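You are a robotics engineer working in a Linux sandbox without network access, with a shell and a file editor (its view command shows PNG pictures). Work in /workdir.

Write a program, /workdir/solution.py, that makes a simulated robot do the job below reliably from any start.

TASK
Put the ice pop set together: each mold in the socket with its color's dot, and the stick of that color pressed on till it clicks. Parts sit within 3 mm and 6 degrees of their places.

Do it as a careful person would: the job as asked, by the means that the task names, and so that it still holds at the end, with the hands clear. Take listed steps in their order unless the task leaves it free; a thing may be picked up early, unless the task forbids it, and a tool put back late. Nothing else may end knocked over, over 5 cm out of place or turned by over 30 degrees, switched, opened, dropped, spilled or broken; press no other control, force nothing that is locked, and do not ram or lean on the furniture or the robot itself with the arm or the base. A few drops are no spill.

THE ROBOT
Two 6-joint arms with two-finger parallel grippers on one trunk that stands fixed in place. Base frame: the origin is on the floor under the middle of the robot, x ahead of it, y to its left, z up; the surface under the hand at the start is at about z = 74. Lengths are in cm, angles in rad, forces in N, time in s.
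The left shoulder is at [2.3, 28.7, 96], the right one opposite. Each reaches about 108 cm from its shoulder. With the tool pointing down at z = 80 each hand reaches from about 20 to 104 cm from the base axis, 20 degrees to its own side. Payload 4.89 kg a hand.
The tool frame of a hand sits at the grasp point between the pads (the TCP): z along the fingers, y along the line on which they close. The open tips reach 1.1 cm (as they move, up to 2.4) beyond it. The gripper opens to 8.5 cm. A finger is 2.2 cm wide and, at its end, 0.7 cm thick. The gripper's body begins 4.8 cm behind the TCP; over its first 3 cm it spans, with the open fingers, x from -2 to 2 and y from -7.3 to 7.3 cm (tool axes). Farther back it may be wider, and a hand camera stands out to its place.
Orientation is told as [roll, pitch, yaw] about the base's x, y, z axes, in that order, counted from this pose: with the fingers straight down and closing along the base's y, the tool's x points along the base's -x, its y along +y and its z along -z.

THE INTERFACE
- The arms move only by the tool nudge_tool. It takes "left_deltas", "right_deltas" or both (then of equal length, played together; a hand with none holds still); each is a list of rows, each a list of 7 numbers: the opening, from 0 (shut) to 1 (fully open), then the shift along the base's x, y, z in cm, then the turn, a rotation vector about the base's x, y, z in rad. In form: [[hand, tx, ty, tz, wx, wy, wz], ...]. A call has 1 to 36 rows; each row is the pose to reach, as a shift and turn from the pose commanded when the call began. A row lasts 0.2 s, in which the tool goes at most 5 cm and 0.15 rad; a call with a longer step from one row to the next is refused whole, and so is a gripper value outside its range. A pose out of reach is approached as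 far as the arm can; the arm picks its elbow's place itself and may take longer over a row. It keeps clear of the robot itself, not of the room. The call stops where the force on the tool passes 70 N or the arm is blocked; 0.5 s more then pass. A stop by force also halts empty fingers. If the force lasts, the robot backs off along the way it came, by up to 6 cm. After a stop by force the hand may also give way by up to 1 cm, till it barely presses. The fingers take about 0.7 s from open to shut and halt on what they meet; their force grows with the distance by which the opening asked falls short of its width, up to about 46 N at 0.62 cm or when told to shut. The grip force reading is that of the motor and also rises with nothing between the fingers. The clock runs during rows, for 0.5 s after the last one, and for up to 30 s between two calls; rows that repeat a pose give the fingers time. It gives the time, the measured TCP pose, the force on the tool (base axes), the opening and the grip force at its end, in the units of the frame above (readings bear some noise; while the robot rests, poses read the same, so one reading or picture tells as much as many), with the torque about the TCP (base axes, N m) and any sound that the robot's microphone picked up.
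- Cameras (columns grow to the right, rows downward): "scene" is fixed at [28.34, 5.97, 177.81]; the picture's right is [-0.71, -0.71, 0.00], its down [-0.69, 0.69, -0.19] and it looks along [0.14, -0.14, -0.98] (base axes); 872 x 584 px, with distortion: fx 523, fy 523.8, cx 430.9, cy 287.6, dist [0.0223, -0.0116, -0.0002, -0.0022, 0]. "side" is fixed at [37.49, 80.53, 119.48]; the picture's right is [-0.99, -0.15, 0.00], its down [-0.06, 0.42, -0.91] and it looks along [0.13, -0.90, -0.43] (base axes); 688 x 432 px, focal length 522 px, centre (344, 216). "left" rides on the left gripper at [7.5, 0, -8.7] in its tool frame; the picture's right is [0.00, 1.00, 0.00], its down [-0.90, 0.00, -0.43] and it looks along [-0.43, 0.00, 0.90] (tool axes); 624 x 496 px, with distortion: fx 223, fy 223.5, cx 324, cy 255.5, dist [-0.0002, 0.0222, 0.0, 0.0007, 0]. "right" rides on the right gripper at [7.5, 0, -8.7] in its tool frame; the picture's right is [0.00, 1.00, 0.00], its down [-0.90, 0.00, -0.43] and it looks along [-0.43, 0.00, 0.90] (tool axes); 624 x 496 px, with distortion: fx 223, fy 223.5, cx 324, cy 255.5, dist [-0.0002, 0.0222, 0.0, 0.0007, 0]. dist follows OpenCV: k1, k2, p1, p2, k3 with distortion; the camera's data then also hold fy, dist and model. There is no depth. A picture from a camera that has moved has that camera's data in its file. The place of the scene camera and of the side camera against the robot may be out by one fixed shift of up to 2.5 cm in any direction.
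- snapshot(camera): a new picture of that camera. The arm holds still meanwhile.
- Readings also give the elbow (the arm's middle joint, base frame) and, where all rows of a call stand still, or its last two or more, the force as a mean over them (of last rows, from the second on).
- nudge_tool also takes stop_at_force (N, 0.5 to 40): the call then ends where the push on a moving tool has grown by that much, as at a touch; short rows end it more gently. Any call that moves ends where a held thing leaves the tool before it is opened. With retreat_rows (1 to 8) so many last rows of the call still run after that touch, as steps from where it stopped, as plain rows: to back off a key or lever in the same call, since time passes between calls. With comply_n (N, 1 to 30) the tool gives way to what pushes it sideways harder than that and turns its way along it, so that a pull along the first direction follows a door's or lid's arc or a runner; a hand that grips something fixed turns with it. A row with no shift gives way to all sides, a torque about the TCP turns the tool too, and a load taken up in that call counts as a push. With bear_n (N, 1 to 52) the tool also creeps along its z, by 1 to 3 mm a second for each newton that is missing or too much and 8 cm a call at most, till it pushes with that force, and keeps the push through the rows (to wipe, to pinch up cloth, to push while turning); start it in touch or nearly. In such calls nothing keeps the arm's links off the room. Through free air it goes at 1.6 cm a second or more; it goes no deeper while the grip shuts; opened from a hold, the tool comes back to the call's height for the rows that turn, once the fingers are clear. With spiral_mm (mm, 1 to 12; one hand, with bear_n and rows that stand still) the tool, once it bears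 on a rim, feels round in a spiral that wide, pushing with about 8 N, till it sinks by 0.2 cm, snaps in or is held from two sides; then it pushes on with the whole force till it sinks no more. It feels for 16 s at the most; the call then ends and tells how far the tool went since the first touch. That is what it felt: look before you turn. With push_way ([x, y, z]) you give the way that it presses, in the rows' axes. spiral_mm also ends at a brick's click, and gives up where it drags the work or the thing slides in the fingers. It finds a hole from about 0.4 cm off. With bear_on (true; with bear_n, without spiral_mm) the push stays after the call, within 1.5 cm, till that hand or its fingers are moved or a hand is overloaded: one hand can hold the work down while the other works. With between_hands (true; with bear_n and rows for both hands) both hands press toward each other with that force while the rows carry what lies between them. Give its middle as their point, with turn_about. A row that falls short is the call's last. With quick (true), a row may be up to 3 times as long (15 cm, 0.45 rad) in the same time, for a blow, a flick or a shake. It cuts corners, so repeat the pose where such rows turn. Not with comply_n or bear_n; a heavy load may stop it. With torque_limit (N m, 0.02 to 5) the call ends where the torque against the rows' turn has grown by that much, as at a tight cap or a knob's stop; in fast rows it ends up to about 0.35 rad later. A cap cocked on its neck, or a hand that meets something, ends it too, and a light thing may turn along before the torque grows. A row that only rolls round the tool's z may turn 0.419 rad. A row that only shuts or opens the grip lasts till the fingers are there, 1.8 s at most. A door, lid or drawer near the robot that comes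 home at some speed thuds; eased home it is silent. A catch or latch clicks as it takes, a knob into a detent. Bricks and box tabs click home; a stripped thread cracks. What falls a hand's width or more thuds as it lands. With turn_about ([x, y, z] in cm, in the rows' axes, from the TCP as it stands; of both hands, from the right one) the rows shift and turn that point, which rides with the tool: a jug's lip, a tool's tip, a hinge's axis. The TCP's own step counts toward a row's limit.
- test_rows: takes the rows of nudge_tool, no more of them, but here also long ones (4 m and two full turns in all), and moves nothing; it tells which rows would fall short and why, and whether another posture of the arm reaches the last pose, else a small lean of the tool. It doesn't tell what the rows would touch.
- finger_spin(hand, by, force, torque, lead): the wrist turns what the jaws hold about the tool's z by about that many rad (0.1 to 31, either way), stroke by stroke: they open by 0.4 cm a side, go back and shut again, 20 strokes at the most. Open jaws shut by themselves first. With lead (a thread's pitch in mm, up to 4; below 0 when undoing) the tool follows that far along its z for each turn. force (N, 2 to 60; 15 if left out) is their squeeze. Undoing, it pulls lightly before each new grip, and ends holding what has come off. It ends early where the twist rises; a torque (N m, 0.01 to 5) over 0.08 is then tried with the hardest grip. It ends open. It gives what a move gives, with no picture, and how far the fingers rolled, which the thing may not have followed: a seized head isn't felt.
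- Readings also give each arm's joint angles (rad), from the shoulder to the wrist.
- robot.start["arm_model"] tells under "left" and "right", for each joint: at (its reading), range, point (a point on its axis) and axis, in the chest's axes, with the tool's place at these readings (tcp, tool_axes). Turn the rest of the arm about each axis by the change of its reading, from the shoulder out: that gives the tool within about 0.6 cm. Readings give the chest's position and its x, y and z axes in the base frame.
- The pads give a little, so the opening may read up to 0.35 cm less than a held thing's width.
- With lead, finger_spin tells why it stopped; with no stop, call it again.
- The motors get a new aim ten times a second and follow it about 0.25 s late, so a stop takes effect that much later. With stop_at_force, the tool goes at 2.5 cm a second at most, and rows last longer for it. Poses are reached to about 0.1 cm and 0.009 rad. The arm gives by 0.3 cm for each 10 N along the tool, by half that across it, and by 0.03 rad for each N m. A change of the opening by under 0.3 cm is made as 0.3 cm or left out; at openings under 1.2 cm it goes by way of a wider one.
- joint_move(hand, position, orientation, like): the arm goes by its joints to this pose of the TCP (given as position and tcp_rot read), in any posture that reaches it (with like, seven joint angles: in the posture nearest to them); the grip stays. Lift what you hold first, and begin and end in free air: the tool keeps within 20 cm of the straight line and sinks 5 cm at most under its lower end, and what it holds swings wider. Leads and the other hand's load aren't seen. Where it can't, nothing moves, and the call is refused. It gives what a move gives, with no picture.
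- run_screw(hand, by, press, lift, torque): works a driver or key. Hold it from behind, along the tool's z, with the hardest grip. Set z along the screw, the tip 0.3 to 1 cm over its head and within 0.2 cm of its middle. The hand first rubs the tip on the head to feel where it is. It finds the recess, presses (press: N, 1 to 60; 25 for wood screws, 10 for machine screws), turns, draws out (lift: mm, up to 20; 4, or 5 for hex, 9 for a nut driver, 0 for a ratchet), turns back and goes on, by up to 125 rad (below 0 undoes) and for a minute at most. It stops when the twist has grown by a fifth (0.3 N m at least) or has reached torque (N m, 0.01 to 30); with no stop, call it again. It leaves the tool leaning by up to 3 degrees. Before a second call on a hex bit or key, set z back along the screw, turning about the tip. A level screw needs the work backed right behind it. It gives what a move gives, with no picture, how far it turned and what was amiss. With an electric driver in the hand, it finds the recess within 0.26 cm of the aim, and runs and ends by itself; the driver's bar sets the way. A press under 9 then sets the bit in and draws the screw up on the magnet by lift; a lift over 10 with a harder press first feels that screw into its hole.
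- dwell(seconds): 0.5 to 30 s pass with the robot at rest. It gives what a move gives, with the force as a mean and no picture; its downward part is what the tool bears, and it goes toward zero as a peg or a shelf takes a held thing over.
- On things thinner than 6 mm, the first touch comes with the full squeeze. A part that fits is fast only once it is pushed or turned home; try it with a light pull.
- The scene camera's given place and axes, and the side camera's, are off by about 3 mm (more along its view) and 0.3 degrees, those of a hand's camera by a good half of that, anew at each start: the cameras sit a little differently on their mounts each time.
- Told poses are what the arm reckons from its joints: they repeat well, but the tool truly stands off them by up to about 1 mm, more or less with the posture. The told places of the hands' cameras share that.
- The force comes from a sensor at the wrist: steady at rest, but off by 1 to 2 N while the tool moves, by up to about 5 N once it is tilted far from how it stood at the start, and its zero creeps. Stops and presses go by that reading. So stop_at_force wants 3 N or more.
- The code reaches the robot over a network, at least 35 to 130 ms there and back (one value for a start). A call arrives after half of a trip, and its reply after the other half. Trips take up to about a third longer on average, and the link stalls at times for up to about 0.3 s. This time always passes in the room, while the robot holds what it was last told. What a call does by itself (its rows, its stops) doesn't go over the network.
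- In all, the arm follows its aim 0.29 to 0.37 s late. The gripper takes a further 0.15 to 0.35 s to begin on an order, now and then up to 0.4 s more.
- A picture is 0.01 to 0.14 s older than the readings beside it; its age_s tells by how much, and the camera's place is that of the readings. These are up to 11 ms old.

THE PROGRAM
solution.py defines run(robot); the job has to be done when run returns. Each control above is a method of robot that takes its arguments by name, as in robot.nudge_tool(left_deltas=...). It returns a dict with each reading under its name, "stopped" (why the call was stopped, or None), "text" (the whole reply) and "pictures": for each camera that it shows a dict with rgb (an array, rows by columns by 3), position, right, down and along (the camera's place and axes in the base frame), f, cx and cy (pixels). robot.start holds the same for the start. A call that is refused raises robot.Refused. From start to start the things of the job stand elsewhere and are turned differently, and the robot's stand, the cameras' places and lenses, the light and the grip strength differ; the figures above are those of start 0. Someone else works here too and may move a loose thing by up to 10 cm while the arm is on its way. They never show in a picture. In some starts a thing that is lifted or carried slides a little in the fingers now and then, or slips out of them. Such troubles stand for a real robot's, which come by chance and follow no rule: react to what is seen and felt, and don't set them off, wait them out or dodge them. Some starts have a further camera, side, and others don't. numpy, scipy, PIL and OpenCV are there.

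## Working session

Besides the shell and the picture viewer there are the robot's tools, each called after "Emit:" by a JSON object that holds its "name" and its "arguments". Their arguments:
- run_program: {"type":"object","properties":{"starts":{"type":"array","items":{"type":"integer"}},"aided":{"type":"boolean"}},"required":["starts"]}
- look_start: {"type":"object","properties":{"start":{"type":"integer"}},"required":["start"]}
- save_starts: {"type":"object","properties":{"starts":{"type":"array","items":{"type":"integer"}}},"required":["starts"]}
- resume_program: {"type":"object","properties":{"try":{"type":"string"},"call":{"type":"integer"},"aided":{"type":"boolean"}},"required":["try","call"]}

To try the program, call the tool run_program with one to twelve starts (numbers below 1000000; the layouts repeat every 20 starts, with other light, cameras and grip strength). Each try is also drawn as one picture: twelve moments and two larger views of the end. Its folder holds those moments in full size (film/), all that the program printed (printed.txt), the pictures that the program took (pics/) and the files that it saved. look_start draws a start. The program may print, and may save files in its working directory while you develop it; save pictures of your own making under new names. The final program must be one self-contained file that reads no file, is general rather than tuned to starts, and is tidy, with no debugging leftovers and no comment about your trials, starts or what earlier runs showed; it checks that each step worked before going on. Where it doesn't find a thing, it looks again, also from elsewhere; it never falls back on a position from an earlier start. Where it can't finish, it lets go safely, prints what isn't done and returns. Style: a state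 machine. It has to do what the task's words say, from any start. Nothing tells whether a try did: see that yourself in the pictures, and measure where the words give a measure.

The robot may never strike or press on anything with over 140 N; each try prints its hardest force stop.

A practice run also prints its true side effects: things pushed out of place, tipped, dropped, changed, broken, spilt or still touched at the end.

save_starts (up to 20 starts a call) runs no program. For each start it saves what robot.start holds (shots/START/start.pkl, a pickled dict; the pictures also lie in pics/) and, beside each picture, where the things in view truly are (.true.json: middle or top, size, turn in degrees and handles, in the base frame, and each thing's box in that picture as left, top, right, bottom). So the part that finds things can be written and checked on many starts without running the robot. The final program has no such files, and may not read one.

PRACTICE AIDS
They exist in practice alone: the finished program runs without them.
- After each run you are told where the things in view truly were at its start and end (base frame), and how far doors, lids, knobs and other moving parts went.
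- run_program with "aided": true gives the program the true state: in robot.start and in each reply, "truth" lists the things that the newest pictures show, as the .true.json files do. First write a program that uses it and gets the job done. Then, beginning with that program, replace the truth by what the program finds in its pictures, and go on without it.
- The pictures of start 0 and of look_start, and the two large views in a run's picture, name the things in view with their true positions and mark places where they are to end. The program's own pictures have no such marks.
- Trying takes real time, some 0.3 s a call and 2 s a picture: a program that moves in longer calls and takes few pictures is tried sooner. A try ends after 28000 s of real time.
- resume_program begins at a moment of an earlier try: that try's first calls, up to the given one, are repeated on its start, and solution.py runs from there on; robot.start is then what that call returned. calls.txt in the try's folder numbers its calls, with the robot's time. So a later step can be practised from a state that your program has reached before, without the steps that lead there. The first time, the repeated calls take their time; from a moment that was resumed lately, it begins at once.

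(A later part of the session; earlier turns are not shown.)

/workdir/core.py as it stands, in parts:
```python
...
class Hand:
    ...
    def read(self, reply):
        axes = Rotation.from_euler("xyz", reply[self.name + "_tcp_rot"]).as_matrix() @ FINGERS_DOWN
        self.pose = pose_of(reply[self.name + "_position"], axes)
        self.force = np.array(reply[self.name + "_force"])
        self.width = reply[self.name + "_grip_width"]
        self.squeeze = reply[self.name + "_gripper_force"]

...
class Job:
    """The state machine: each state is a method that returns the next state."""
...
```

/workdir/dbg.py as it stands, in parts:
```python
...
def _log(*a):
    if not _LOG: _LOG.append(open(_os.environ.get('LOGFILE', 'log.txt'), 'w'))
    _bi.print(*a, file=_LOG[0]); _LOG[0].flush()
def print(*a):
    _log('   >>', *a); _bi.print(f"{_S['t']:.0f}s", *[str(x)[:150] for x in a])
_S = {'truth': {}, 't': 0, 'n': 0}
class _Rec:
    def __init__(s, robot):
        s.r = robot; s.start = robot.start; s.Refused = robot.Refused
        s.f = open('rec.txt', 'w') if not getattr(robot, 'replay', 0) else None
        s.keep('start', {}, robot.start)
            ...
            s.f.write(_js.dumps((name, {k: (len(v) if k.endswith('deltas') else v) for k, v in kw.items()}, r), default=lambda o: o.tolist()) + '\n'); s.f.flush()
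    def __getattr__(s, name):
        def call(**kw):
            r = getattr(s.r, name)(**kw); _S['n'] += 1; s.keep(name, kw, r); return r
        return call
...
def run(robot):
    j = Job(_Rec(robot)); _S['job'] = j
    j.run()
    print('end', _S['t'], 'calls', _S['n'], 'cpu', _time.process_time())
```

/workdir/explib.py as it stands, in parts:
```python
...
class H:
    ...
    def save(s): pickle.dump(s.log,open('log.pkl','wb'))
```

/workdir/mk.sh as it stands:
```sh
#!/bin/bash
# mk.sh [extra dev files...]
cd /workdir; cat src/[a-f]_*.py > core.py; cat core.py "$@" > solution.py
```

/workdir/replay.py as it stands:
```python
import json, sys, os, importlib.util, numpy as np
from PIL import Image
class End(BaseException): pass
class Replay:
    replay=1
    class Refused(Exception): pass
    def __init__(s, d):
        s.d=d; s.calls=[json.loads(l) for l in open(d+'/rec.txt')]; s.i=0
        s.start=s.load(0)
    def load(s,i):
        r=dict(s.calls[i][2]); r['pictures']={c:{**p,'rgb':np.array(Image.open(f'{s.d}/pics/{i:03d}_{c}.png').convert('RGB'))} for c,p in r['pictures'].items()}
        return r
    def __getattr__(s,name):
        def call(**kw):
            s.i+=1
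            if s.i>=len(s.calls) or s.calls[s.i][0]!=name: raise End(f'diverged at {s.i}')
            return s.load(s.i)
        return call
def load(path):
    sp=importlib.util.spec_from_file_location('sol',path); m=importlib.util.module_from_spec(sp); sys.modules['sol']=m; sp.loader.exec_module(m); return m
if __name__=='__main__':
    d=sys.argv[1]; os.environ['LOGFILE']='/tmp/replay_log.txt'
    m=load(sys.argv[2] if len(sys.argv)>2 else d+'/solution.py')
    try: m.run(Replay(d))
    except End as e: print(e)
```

Emit:
{"name": "run_program", "arguments": {"starts": [4,5,6,7,8,9,10,11], "aided": true}}

```text
start 4: the program ran to its end; ended at 418 s after 276 calls; force stops 0; side effects: none; picture: runs/009_start4/film.png
truly, at the start (base frame, cm): ice pop stand middle [49.2, -7.3, 75.8], turned -69.0 degrees; red ice pop mold middle [63.3, -14.9, 78.2], turned -176.0 degrees; yellow ice pop mold middle [59.6, 19.5, 78.2], turned -98.0 degrees; green ice pop mold middle [55.9, 38.0, 78.2], turned 137.0 degrees; blue ice pop mold middle [51.7, 30.4, 78.2], turned -31.0 degrees; yellow ice pop stick middle [65.7, -0.6, 76.6], turned 166.0 degrees; green ice pop stick middle [47.3, -29.1, 76.6], turned -38.0 degrees; red ice pop stick middle [45.9, -52.0, 76.6], turned -171.0 degrees; blue ice pop stick middle [77.4, -37.9, 76.6], turned 172.0 degrees; drying block middle [58.0, -34.0, 77.0], turned -90.0 degrees
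truly, at the end (base frame, cm): ice pop stand middle [49.3, -7.3, 75.8], turned -69.0 degrees; red ice pop mold middle [48.9, -4.1, 79.0], turned -164.0 degrees; yellow ice pop mold middle [53.5, -15.8, 79.0], turned 58.0 degrees; green ice pop mold middle [46.6, 1.6, 79.0], turned -123.0 degrees; blue ice pop mold middle [51.1, -9.8, 79.0], turned -87.0 degrees; yellow ice pop stick middle [53.5, -15.8, 82.6], turned 112.0 degrees; green ice pop stick middle [46.6, 1.6, 82.6], turned -68.0 degrees; red ice pop stick middle [48.9, -4.1, 82.6], turned -68.0 degrees; blue ice pop stick middle [51.1, -9.8, 82.6], turned 111.0 degrees; drying block middle [58.0, -34.0, 77.0], turned -90.0 degrees
418s The ice pop set is put together.
418s end 418.0 calls 276 cpu 27.323525099

start 5: the program ran to its end; ended at 359 s after 253 calls; force stops 0; side effects: none; picture: runs/009_start5/film.png
truly, at the start (base frame, cm): ice pop stand middle [61.8, 4.1, 75.8], turned 0.0 degrees; red ice pop mold middle [84.7, 22.9, 78.2], turned 127.0 degrees; yellow ice pop mold middle [70.8, 15.7, 78.2], turned -119.0 degrees; green ice pop mold middle [76.8, 33.2, 78.2], turned 177.0 degrees; blue ice pop mold middle [59.6, 24.6, 78.2], turned -78.0 degrees; yellow ice pop stick middle [80.5, 7.9, 76.6], turned -132.0 degrees; green ice pop stick middle [70.9, -15.0, 76.6], turned -163.0 degrees; red ice pop stick middle [58.0, -8.0, 76.6], turned 95.0 degrees; blue ice pop stick middle [90.4, -30.2, 76.5], turned -3.0 degrees; drying block middle [73.0, -34.0, 77.0], turned -90.0 degrees
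truly, at the end (base frame, cm): ice pop stand middle [61.8, 4.1, 75.8], turned 0.0 degrees; red ice pop mold middle [58.8, 4.9, 79.0], turned 131.0 degrees; yellow ice pop mold middle [71.1, 4.9, 79.0], turned -136.0 degrees; green ice pop mold middle [52.6, 4.9, 79.0], turned 164.0 degrees; blue ice pop mold middle [64.8, 5.0, 79.0], turned -80.0 degrees; yellow ice pop stick middle [71.1, 4.9, 82.6], turned -180.0 degrees; green ice pop stick middle [52.6, 4.9, 82.6], turned -179.0 degrees; red ice pop stick middle [58.8, 4.9, 82.6], turned -180.0 degrees; blue ice pop stick middle [64.8, 5.0, 82.6], turned -180.0 degrees; drying block middle [73.0, -34.0, 77.0], turned -90.0 degrees
359s The ice pop set is put together.
359s end 358.6 calls 253 cpu 18.712532178

start 6: the program ran to its end; ended at 391 s after 254 calls; force stops 0; side effects: none; picture: runs/009_start6/film.png
truly, at the start (base frame, cm): ice pop stand middle [51.3, 9.9, 75.8], turned 95.0 degrees; red ice pop mold middle [53.7, 35.1, 78.2], turned 5.0 degrees; yellow ice pop mold middle [64.9, 30.0, 78.2], turned 174.0 degrees; green ice pop mold middle [39.8, 31.7, 78.2], turned -69.0 degrees; blue ice pop mold middle [57.7, 28.1, 78.2], turned 174.0 degrees; yellow ice pop stick middle [66.3, 15.1, 76.6], turned -99.0 degrees; green ice pop stick middle [71.0, 1.4, 76.6], turned -112.0 degrees; red ice pop stick middle [71.9, -40.0, 76.6], turned 169.0 degrees; blue ice pop stick middle [72.4, -22.2, 76.6], turned -91.0 degrees; drying block middle [58.0, -24.0, 77.0], turned -90.0 degrees; ice pop leaflet middle [87.8, -1.0, 87.3], turned -88.0 degrees
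truly, at the end (base frame, cm): ice pop stand middle [51.3, 9.9, 75.8], turned 95.0 degrees; red ice pop mold middle [50.7, 6.8, 79.0], turned -76.0 degrees; yellow ice pop mold middle [49.7, 19.2, 79.0], turned -39.0 degrees; green ice pop mold middle [51.2, 0.4, 79.0], turned -106.0 degrees; blue ice pop mold middle [50.3, 12.9, 79.0], turned 163.0 degrees; yellow ice pop stick middle [49.7, 19.2, 82.6], turned -85.0 degrees; green ice pop stick middle [51.2, 0.4, 82.6], turned 95.0 degrees; red ice pop stick middle [50.7, 6.8, 82.6], turned 95.0 degrees; blue ice pop stick middle [50.3, 12.9, 82.6], turned -85.0 degrees; drying block middle [58.0, -24.0, 77.0], turned -90.0 degrees; ice pop leaflet middle [87.8, -1.0, 87.3], turned -88.0 degrees
391s The ice pop set is put together.
391s end 390.7 calls 254 cpu 17.925850551

start 7: the program ran to its end; ended at 489 s after 340 calls; force stops 0; side effects: none; picture: runs/009_start7/film.png
truly, at the start (base frame, cm): ice pop stand middle [45.7, 3.0, 75.8], turned -70.0 degrees; red ice pop mold middle [69.7, 31.6, 78.2], turned -19.0 degrees; yellow ice pop mold middle [68.7, 3.4, 78.2], turned -93.0 degrees; green ice pop mold middle [58.8, 44.9, 78.2], turned -155.0 degrees; blue ice pop mold middle [44.6, 24.6, 78.2], turned -129.0 degrees; yellow ice pop stick middle [40.0, -41.9, 76.6], turned 145.0 degrees; green ice pop stick middle [66.3, -6.6, 76.6], turned 0.0 degrees; red ice pop stick middle [41.3, -25.2, 76.6], turned -72.0 degrees; blue ice pop stick middle [71.5, -32.9, 76.6], turned 100.0 degrees; drying block middle [58.0, -24.0, 77.0], turned -90.0 degrees; ice pop leaflet middle [85.5, 2.2, 87.3], turned -95.0 degrees
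truly, at the end (base frame, cm): ice pop stand middle [45.7, 3.1, 75.8], turned -70.0 degrees; red ice pop mold middle [45.4, 6.4, 79.0], turned 86.0 degrees; yellow ice pop mold middle [49.7, -5.5, 79.0], turned 94.0 degrees; green ice pop mold middle [43.2, 11.9, 79.0], turned 171.0 degrees; blue ice pop mold middle [47.5, 0.6, 79.0], turned -159.0 degrees; yellow ice pop stick middle [49.7, -5.5, 82.6], turned 110.0 degrees; green ice pop stick middle [43.2, 11.9, 82.6], turned -70.0 degrees; red ice pop stick middle [45.4, 6.4, 82.6], turned -70.0 degrees; blue ice pop stick middle [47.5, 0.6, 82.6], turned 110.0 degrees; drying block middle [58.0, -24.0, 77.0], turned -90.0 degrees; ice pop leaflet middle [85.5, 2.2, 87.3], turned -95.0 degrees
225s pick: the green stick slipped out of the right hand
277s insert: the green stick stopped 6.41 cm above its seat
285s insert: the green stick stopped 6.73 cm above its seat
294s insert: the green stick stopped 6.68 cm above its seat
302s insert: the green stick stopped 6.83 cm above its seat
310s insert: the green stick stopped 6.82 cm above its seat
310s insert: the green stick does not go in
489s The ice pop set is put together.
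489s end 489.4 calls 340 cpu 23.905833843

start 8: the program ran to its end; ended at 477 s after 291 calls; force stops 0; side effects: none; picture: runs/009_start8/film.png
truly, at the start (base frame, cm): ice pop stand middle [50.3, 8.0, 75.8], turned -158.0 degrees; red ice pop mold middle [80.4, 28.7, 78.2], turned -11.0 degrees; yellow ice pop mold middle [70.2, 8.0, 78.2], turned -78.0 degrees; green ice pop mold middle [77.4, 17.9, 78.2], turned 26.0 degrees; blue ice pop mold middle [54.5, 28.0, 78.2], turned -81.0 degrees; yellow ice pop stick middle [71.3, -16.2, 76.6], turned 89.0 degrees; green ice pop stick middle [46.9, -25.6, 76.6], turned 2.0 degrees; red ice pop stick middle [52.9, -14.2, 76.6], turned 3.0 degrees; blue ice pop stick middle [74.5, -30.4, 76.6], turned -42.0 degrees; drying block middle [63.0, -29.0, 77.0], turned -90.0 degrees; ice pop leaflet middle [92.1, -5.5, 87.3], turned -92.0 degrees
truly, at the end (base frame, cm): ice pop stand middle [50.3, 8.0, 75.8], turned -158.0 degrees; red ice pop mold middle [53.4, 8.3, 79.0], turned -173.0 degrees; yellow ice pop mold middle [41.9, 3.8, 79.0], turned 97.0 degrees; green ice pop mold middle [59.1, 10.6, 79.0], turned 71.0 degrees; blue ice pop mold middle [47.7, 6.1, 79.0], turned -113.0 degrees; yellow ice pop stick middle [41.9, 3.8, 82.6], turned 22.0 degrees; green ice pop stick middle [59.1, 10.6, 82.6], turned -158.0 degrees; red ice pop stick middle [53.4, 8.3, 82.6], turned -158.0 degrees; blue ice pop stick middle [47.7, 6.1, 82.6], turned 21.0 degrees; drying block middle [63.0, -29.0, 77.0], turned -90.0 degrees; ice pop leaflet middle [92.1, -5.5, 87.3], turned -92.0 degrees
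61s insert: the red mold slipped out of the left hand
477s The ice pop set is put together.
477s end 477.2 calls 291 cpu 23.262041139

start 9: the program ran to its end; ended at 387 s after 270 calls; force stops 0; side effects: none; picture: runs/009_start9/film.png
truly, at the start (base frame, cm): ice pop stand middle [51.4, 8.9, 75.8], turned -92.0 degrees; red ice pop mold middle [50.3, 33.1, 78.2], turned 134.0 degrees; yellow ice pop mold middle [66.8, 36.4, 78.2], turned -120.0 degrees; green ice pop mold middle [40.2, 7.0, 78.2], turned 47.0 degrees; blue ice pop mold middle [58.0, 34.5, 78.2], turned -100.0 degrees; yellow ice pop stick middle [66.7, 17.5, 76.6], turned -8.0 degrees; green ice pop stick middle [35.7, -21.8, 76.6], turned -144.0 degrees; red ice pop stick middle [64.7, -18.1, 76.6], turned 131.0 degrees; blue ice pop stick middle [46.8, -14.8, 76.6], turned -122.0 degrees; drying block middle [58.0, -19.0, 77.0], turned -90.0 degrees; ice pop leaflet middle [84.4, 1.3, 87.3], turned -89.0 degrees
truly, at the end (base frame, cm): ice pop stand middle [51.4, 8.9, 75.8], turned -92.0 degrees; red ice pop mold middle [52.2, 12.0, 79.0], turned -138.0 degrees; yellow ice pop mold middle [51.8, -0.5, 79.0], turned 32.0 degrees; green ice pop mold middle [52.5, 18.1, 79.0], turned 49.0 degrees; blue ice pop mold middle [52.0, 5.7, 79.0], turned -135.0 degrees; yellow ice pop stick middle [51.8, -0.5, 82.6], turned 88.0 degrees; green ice pop stick middle [52.5, 18.1, 82.6], turned -92.0 degrees; red ice pop stick middle [52.2, 12.0, 82.6], turned -92.0 degrees; blue ice pop stick middle [52.0, 5.7, 82.6], turned 88.0 degrees; drying block middle [58.0, -19.0, 77.0], turned -90.0 degrees; ice pop leaflet middle [84.4, 1.3, 87.3], turned -89.0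 degrees
387s The ice pop set is put together.
387s end 387.2 calls 270 cpu 18.298933601

start 10: the program ran to its end; ended at 366 s after 249 calls; force stops 0; side effects: none; picture: runs/009_start10/film.png
truly, at the start (base frame, cm): ice pop stand middle [53.7, 22.6, 75.8], turned 168.0 degrees; red ice pop mold middle [76.4, 6.3, 78.2], turned 126.0 degrees; yellow ice pop mold middle [56.1, 37.5, 78.2], turned -103.0 degrees; green ice pop mold middle [79.5, 54.9, 78.2], turned -54.0 degrees; blue ice pop mold middle [62.3, 47.5, 78.2], turned -48.0 degrees; yellow ice pop stick middle [68.0, 6.4, 76.6], turned -85.0 degrees; green ice pop stick middle [78.0, -25.7, 76.6], turned -170.0 degrees; red ice pop stick middle [41.2, 0.7, 76.6], turned 151.0 degrees; blue ice pop stick middle [71.5, -10.1, 76.6], turned -156.0 degrees; drying block middle [63.0, -14.0, 77.0], turned -90.0 degrees; ice pop leaflet middle [92.4, 6.3, 87.3], turned -94.0 degrees
truly, at the end (base frame, cm): ice pop stand middle [53.6, 22.6, 75.8], turned 168.0 degrees; red ice pop mold middle [56.4, 21.2, 79.0], turned 23.0 degrees; yellow ice pop mold middle [44.3, 23.7, 79.0], turned -115.0 degrees; green ice pop mold middle [62.6, 20.1, 79.0], turned 60.0 degrees; blue ice pop mold middle [50.4, 22.6, 79.0], turned -72.0 degrees; yellow ice pop stick middle [44.3, 23.7, 82.6], turned -12.0 degrees; green ice pop stick middle [62.6, 20.1, 82.6], turned 168.0 degrees; red ice pop stick middle [56.4, 21.2, 82.6], turned 168.0 degrees; blue ice pop stick middle [50.4, 22.6, 82.6], turned 168.0 degrees; drying block middle [63.0, -14.0, 77.0], turned -90.0 degrees
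366s The ice pop set is put together.
366s end 365.5 calls 249 cpu 19.1245131

start 11: the program ran to its end; ended at 392 s after 258 calls; force stops 0; side effects: none; picture: runs/009_start11/film.png
truly, at the start (base frame, cm): ice pop stand middle [71.4, 0.9, 75.8], turned -107.0 degrees; red ice pop mold middle [75.0, 28.5, 78.2], turned -177.0 degrees; yellow ice pop mold middle [66.3, 23.1, 78.2], turned -164.0 degrees; green ice pop mold middle [53.6, 17.2, 78.2], turned -120.0 degrees; blue ice pop mold middle [61.9, 30.9, 78.2], turned -34.0 degrees; yellow ice pop stick middle [74.9, -48.8, 76.6], turned -18.0 degrees; green ice pop stick middle [53.9, -7.2, 76.6], turned 54.0 degrees; red ice pop stick middle [41.4, -27.0, 76.6], turned 89.0 degrees; blue ice pop stick middle [81.7, -38.1, 76.6], turned -91.0 degrees; drying block middle [63.0, -34.0, 77.0], turned -90.0 degrees; ice pop leaflet middle [92.4, 1.6, 87.3], turned -85.0 degrees
truly, at the end (base frame, cm): ice pop stand middle [71.5, 0.9, 75.8], turned -107.0 degrees; red ice pop mold middle [73.1, 3.7, 79.0], turned -94.0 degrees; yellow ice pop mold middle [69.5, -8.3, 79.0], turned 6.0 degrees; green ice pop mold middle [75.0, 9.5, 79.0], turned 7.0 degrees; blue ice pop mold middle [71.4, -2.2, 79.0], turned -72.0 degrees; yellow ice pop stick middle [69.5, -8.3, 82.6], turned 73.0 degrees; green ice pop stick middle [75.0, 9.5, 82.6], turned -107.0 degrees; red ice pop stick middle [73.1, 3.7, 82.6], turned -107.0 degrees; blue ice pop stick middle [71.4, -2.2, 82.6], turned 72.0 degrees; drying block middle [63.0, -34.0, 77.0], turned -90.0 degrees
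392s The ice pop set is put together.
392s end 392.0 calls 258 cpu 17.879938092
```

```bash
cd /workdir && ls runs/009_start7; grep -v -E "^     [a-z]" runs/009_start7/log.txt | awk '/green stick slipped/{f=1} f' | head -34 | cut -c1-210; echo; grep -E -B3 -A12 "slipped" runs/009_start8/log.txt | cut -c1-200
```

```text
calls.txt
film
film.png
log.txt
pics
printed.txt
solution.py
   >> pick: the green stick slipped out of the right hand
[226s #151-152 cpu 0.0] recover right w 2.01 F [-0.4  0.1 -0.1] green stick: None
[226s #152-152 cpu 0.0] choose green stick: None | right HAND_OVER along -3.2 open 2.3 tilt 3
[234s #152-160 cpu 1.4] survey 
[234s #160-160 cpu 0.1] choose green stick: [69.33 -6.8  76.72] tilt 107 err [ 0.13 -0.    0.12] 1.1 | right HAND_OVER along -3.2 open 2.3 tilt 2
[237s #160-162 cpu 0.3] approach green stick: [69.26 -6.83 76.53] tilt 107 err [ 0.06 -0.03 -0.07] 0.6 | right HAND_OVER along -3.2 open 2.3 tilt 2
[248s #162-169 cpu 0.2] pick right w 0.4 F [-0.4  0.  -0.4] green stick: [69.28 -6.87 93.02] tilt 107 err [0.08 0.03 0.02] 1.0 in-tool [-3.06  0.    2.27] [-54.86   0.  ]
[264s #169-179 cpu 0.2] hand_over left w 1.21 F [-2.5  2.   2.3] green stick: [52.   10.04 94.11] tilt 53 err [0.1  0.14 0.11] -0.5 in-tool [-0.   0.   3.1] [-0.  0.]
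[270s #179-182 cpu 0.5] carry left w 1.21 F [ 0.4  0.1 -0.4] green stick: [43.14 12.41 96.23] tilt 13 err [-0.16  0.21  0.53] 11.7 in-tool [-0.1  -0.07  2.71] [ 8.12 -9.66]
   >> insert: the green stick stopped 6.41 cm above its seat
[278s #182-189 cpu 0.3] insert left w 1.21 F [ 0.1  0.3 -1.4] green stick: [43.31 12.11 95.8 ] tilt 0 err [-0.29  0.21  0.6 ] -15.8 in-tool [-0.04 -0.09  2.53] [ 11.51 -10.72]
[279s #189-191 cpu 0.2] carry left w 1.21 F [ 0.5  0.5 -1.3] green stick: [43.28 12.08 95.96] tilt 1 err [-0.32  0.18  0.76] -14.7 in-tool [ 0.01 -0.07  2.39] [ 12.61 -11.09]
   >> insert: the green stick stopped 6.73 cm above its seat
[287s #191-198 cpu 0.3] insert left w 1.21 F [ 0.1  0.4 -1.4] green stick: [43.31 12.06 95.82] tilt 0 err [-0.39  0.26  0.92] -21.9 in-tool [ 0.08 -0.06  2.22] [ 17.1  -11.24]
[288s #198-200 cpu 0.3] carry left w 1.21 F [-0.2  0.4 -1.8] green stick: [43.31 12.1  95.76] tilt 1 err [-0.39  0.3   0.86] -20.1 in-tool [ 0.04 -0.07  2.28] [ 17.5  -11.42]
   >> insert: the green stick stopped 6.68 cm above its seat
[295s #200-207 cpu 0.1] insert left w 1.21 F [ 0.4  0.4 -1.6] green stick: [43.27 12.04 95.71] tilt 0 err [-0.33  0.24  0.81] -20.0 in-tool [ 0.09 -0.05  2.29] [ 15.04 -11.45]
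[296s #207-209 cpu 0.3] carry left w 1.21 F [ 0.1  0.2 -1. ] green stick: [43.29 12.2  95.88] tilt 2 err [-0.41  0.3   0.98] -17.6 in-tool [ 0.06 -0.07  2.16] [ 17.31 -11.56]
   >> insert: the green stick stopped 6.83 cm above its seat
[303s #209-216 cpu 0.1] insert left w 1.21 F [ 0.1  0.2 -1.9] green stick: [43.24 12.1  95.81] tilt 0 err [-0.46  0.3   1.01] -19.9 in-tool [ 0.09 -0.06  2.16] [ 15.56 -11.66]
[304s #216-218 cpu 0.4] carry left w 1.21 F [ 0.1  0.3 -1.1] green stick: [43.24 12.1  95.97] tilt 3 err [-0.46  0.3   1.17] -17.3 in-tool [ 0.16 -0.09  2.03] [ 18.05 -11.77]
   >> insert: the green stick stopped 6.82 cm above its seat
[310s #218-224 cpu 0.2] insert left w 1.21 F [-0.1  0.6  0.5] green stick: [43.28 12.04 89.43] tilt 1 err [-0.42  0.24  1.03] -21.4 in-tool [ 0.13 -0.05  2.14] [ 17.16 -11.83]
   >> insert: the green stick does not go in
[324s #224-232 cpu 0.1] recover left w 2.88 F [ 0.2  0.3 -0.4] green stick: None
[324s #232-232 cpu 0.0] choose green stick: None | right HAND_OVER along -3.2 open 2.3 tilt 1
[334s #232-240 cpu 1.4] survey 
[334s #240-240 cpu 0.1] choose green stick: [ 38.88 -26.01  79.31] tilt 4 err [-0.12 -0.01  0.01] 3.6 | right FIT along 0.35 open 3.1 tilt 4
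[337s #240-242 cpu 0.3] approach green stick: [ 39.02 -26.    79.29] tilt 1 err [ 0.02 -0.   -0.01] 0.6 | right FIT along 0.35 open 3.1 tilt 1
[347s #242-249 cpu 0.2] pick right w 1.21 F [-0.7 -0.5  0.1] green stick: [ 39.03 -26.02  95.79] tilt 1 err [ 0.03 -0.02 -0.01] -0.3 in-tool [-0.   0.   3.1] [-0.  0.]
[353s #249-252 cpu 0.5] carry right w 1.21 F [-0.1 -0.2 -0.4] green stick: [43.13 12.48 95.89] tilt 0 err [-0.17  0.18  0.09] 0.1 in-tool [-0.19  0.1   3.02] [-0.06  0.03]
[361s #252-258 cpu 0.4] insert right w 1.21 F [0.  0.  1.9] green stick: [43.1  12.12 83.02] tilt 0 err [-0.1   0.12  0.32] 0.2 in-tool [-0.15  0.09  3.02] [-0.36  0.06]
      heard snap
[367s #258-263 cpu 0.0] press right w 1.21 F [-0.2  1.  -0.5] green stick: [43.12 12.09 82.92] tilt 0 err [-0.08  0.19  0.22] 0.3 in-tool [-0.15  0.09  3.02] [-0.36  0.06]

[59s #34-37 cpu 0.1] carry left w 4.0 F [0.3 0.3 0.3] red mold: [53.45  8.44 94.74] tilt 0 err [-0.05 -0.06  0.24] 0.4 in-tool [-0.01  0.05  8.55] [-0.06 -0.26]
      stopped stopped in row 4 (left hand): the held thing left the tool; the commanded pose is now the measured one
[61s #37-38 cpu 0.0] insert left w 3.56 F [ 0.2 -0.4  0.6] red mold: [53.38  8.5  83.3 ] tilt 0 err [ 5.98 -3.3   5.6 ] -115.6 in-tool [-0.01  0.05  8.55] [-0.06 -0.26]
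   >> insert: the red mold slipped out of the left hand
[64s #38-40 cpu 0.0] recover left w 5.57 F [ 0.3 -0.8 -0.6] red mold: None
[64s #40-40 cpu 0.0] choose red mold: None | left FIT along 8.5 open 6.0 tilt 0
[71s #40-48 cpu 4.5] survey 
     stand: [50.18  8.06 75.89] tilt 0 err [-0.12  0.06  0.09] 0.0
     leaflet: [90.39 -5.34 87.32] tilt 0 err [-1.71  0.16  0.02] 0.0
     drying block: [ 62.9  -28.93  77.28] tilt 1 err [-0.1   0.07  0.28] 1.1
     red mold: [47.19 11.86 77.43] tilt 110 err [-0.01 -0.04 -0.27] -5.3
     green mold: [77.29 17.92 78.43] tilt 0 err [-0.11  0.02  0.23] 0.5
     yellow mold: [70.07  7.96 78.5 ] tilt 0 err [-0.13 -0.04  0.3 ] 0.2
     blue mold: [54.56 28.02 78.3 ] tilt 0 err [0.06 0.02 0.1 ] 0.2
     red stick: [ 52.83 -14.11  76.84] tilt 107 err [-0.07  0.09  0.24] 1.0
     green stick: [ 46.89 -25.6   76.76] tilt 107 err [-0.01 -0.    0.16] 1.0
```

```bash
cd /workdir && ls runs/009_start7/pics | grep png | sed -n '40,52p' | tr '\n' ' '; python - <<'E'
from PIL import Image
import glob
fs=[f for f in sorted(glob.glob('runs/009_start7/pics/*.png')) if 178<int(f.split('/')[-1][:3])<192]
print(fs)
W=Image.new('RGB',(1248,496))
for i,f in enumerate(fs[:2]):
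    W.paste(Image.open(f).crop((170,120,482,368)).resize((624,496),Image.BICUBIC),(624*i,0))
W.save('v/a.png')
E
```

```text
143_left.png 153_left.png 155_left.png 168_left.png 172_right.png 174_right.png 183_left.png 185_left.png 187_right.png 189_right.png 191_right.png 194_right.png 204_right.png ['runs/009_start7/pics/183_left.png', 'runs/009_start7/pics/185_left.png', 'runs/009_start7/pics/187_right.png', 'runs/009_start7/pics/189_right.png', 'runs/009_start7/pics/191_right.png']
```

View /workdir/v/a.png

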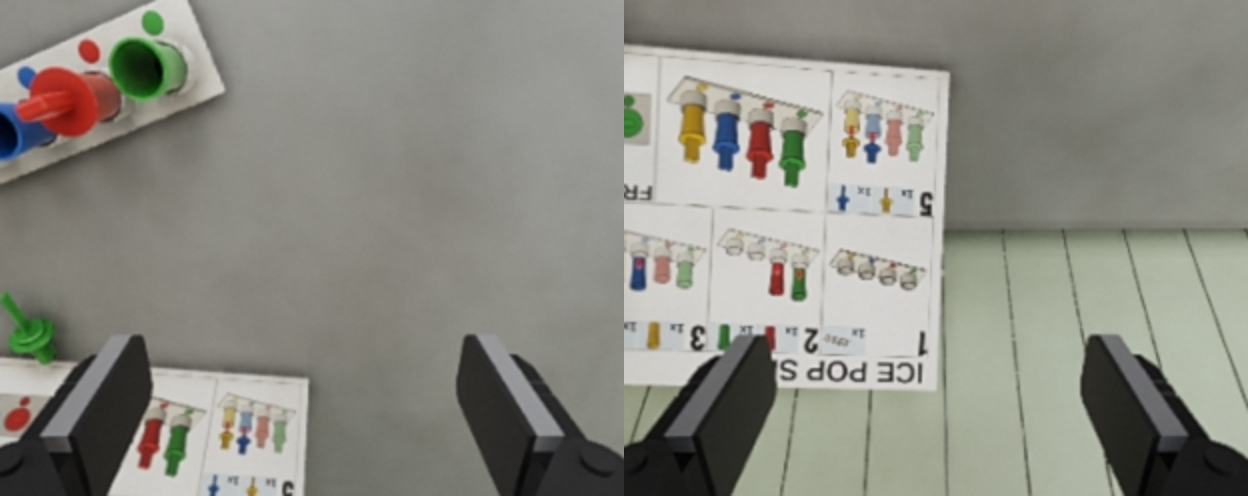

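```bash
cd /workdir && cat > pic.py <<'E'
import sys,glob
from PIL import Image
def pics(d):
    calls=[int(l.split()[0]) for l in open(d+'/calls.txt') if 'snapshot' in l]
    fs=[f for f in sorted(glob.glob(d+'/pics/*.png')) if not f.split('/')[-1].startswith('000')]
    assert len(calls)==len(fs),(len(calls),len(fs))
    return dict(zip(calls,fs))
if __name__=='__main__':
    d,a,b=sys.argv[1],int(sys.argv[2]),int(sys.argv[3]); crop=len(sys.argv)>4
    fs=[(k,f) for k,f in pics(d).items() if a<k<=b][:6]; print(fs)
    W=Image.new('RGB',(624*min(2,len(fs)),496*((len(fs)+1)//2)))
    for i,(k,f) in enumerate(fs):
        im=Image.open(f)
        if crop: im=im.crop((168,120,480,368)).resize((624,496),Image.BICUBIC)
        W.paste(im,(624*(i%2),496*(i//2)))
    W.save('v/a.png')
E
python pic.py runs/009_start7 179 186 c
```

```text
[(182, 'runs/009_start7/pics/214_left.png'), (184, 'runs/009_start7/pics/216_left.png')]
```

View /workdir/v/a.png

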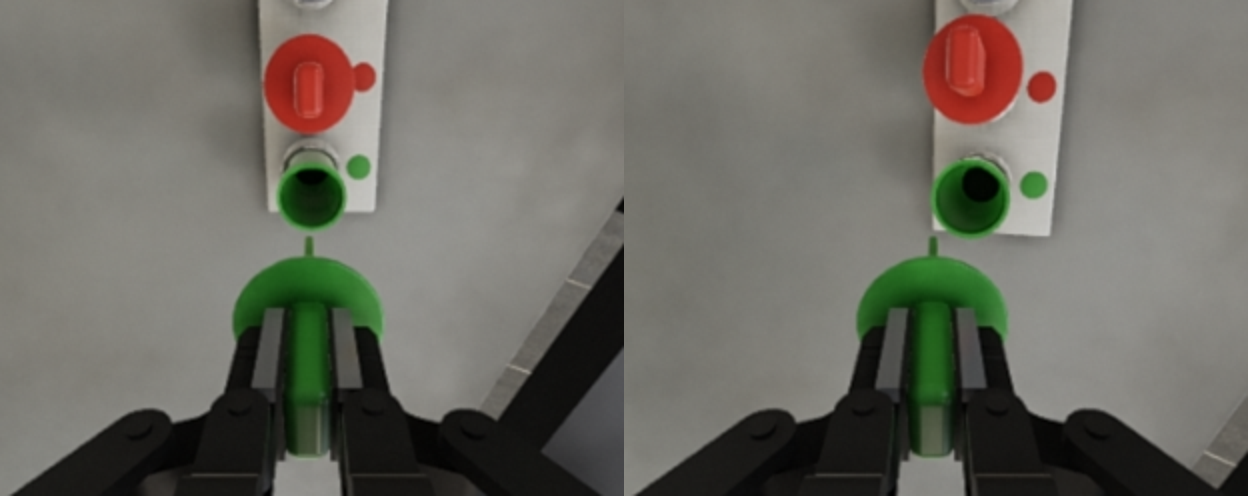

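```bash
cd /workdir && python pic.py runs/008_start17 84 98 c
```

```text
[(89, 'runs/008_start17/pics/109_right.png'), (91, 'runs/008_start17/pics/112_right.png'), (96, 'runs/008_start17/pics/117_right.png'), (98, 'runs/008_start17/pics/119_right.png')]
```

View /workdir/v/a.png

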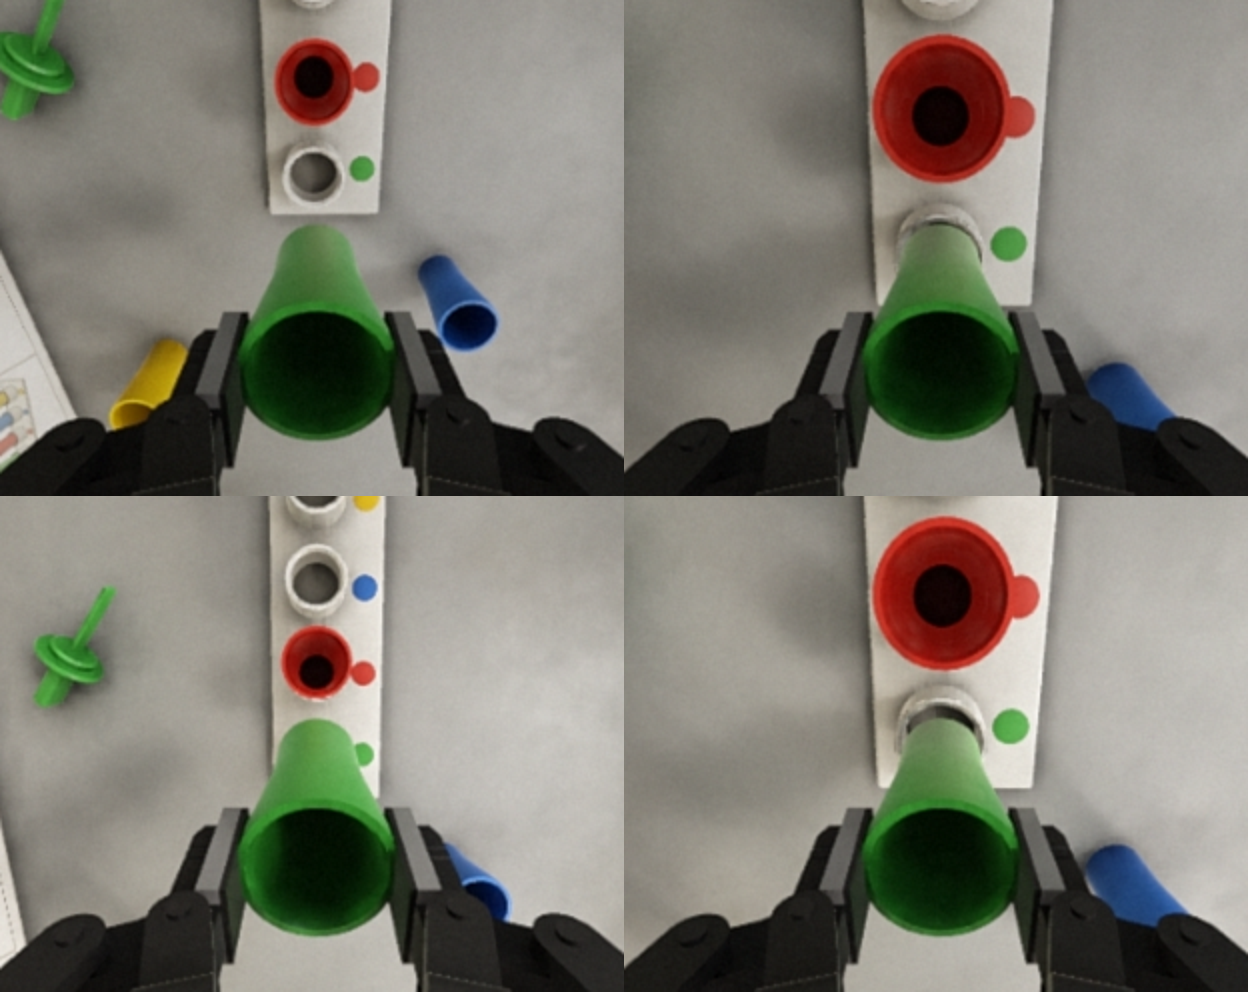

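```bash
cd /workdir && python - <<'E'
s=open('dbg.py').read()
a=s.index("        s.f = open('rec.txt'"); b=s.index("    def __getattr__")
s=s[:a]+'''        s.rec = []
        s.keep('start', {}, robot.start)
    def keep(s, name, kw, r):
        for t in r.get('truth', []): _S['truth'][t['name'].replace('ice pop ', '')] = t
        _S['t'] = r.get('time_s', _S['t'])
        if r.get('heard'): _log('      heard', r['heard'])
        if r.get('stopped') and 'as much as was asked' not in r['stopped']: _log('      stopped', r['stopped'][:110])
        r = {k: v for k, v in r.items() if k != 'text' and 'elbow' not in k and 'joint' not in k}
        r['pictures'] = {c: {**p, 'rgb': None} for c, p in r.get('pictures', {}).items()}
        if 'truth' in r: r['truth'] = [{k: v for k, v in t.items() if k in ('name', 'centre', 'tilt', 'turn', 'turned', 'yaw')} for t in r['truth']]
        s.rec.append((name, {k: (len(v) if k.endswith('deltas') else v) for k, v in kw.items()}, r))
    def save(s):
        if not getattr(s.r, 'replay', 0):
            import lzma, base64
            open('rec.txt', 'wb').write(base64.b64encode(lzma.compress(_js.dumps(s.rec, default=lambda o: o.tolist()).encode())))
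'''+s[b:]
s=s.replace("""    j = Job(_Rec(robot)); _S['job'] = j
    j.run()
""","""    rec = _Rec(robot); j = Job(rec); _S['job'] = j
    try: j.run()
    finally: rec.save()
""")
open('dbg.py','w').write(s)
s=open('replay.py').read()
s=s.replace("s.calls=[json.loads(l) for l in open(d+'/rec.txt')]; s.i=0","import lzma,base64,pic; s.calls=json.loads(lzma.decompress(base64.b64decode(open(d+'/rec.txt').read()))); s.i=0; s.pics=pic.pics(d)")
s=s.replace("Image.open(f'{s.d}/pics/{i:03d}_{c}.png')","Image.open(s.pics[i] if i else f'{s.d}/pics/000_{c}.png')")
open('replay.py','w').write(s)
E
python -c "
import json;print(json.load(open('shots/3/pics/000_scene.true.json'))['things'][1] if isinstance(json.load(open('shots/3/pics/000_scene.true.json')),dict) else json.load(open('shots/3/pics/000_scene.true.json'))[1])"; ./mk.sh dbg.py; python -c "import solution"
```

```text
{'name': 'red ice pop mold', 'centre': [67.7, 29.5, 78.2], 'size': [4.1, 4.1, 8.5], 'yaw': -162.0, 'tilt': 0, 'foot_top_z': [74.0, 82.5], 'box': [568, 347, 600, 373]}
```

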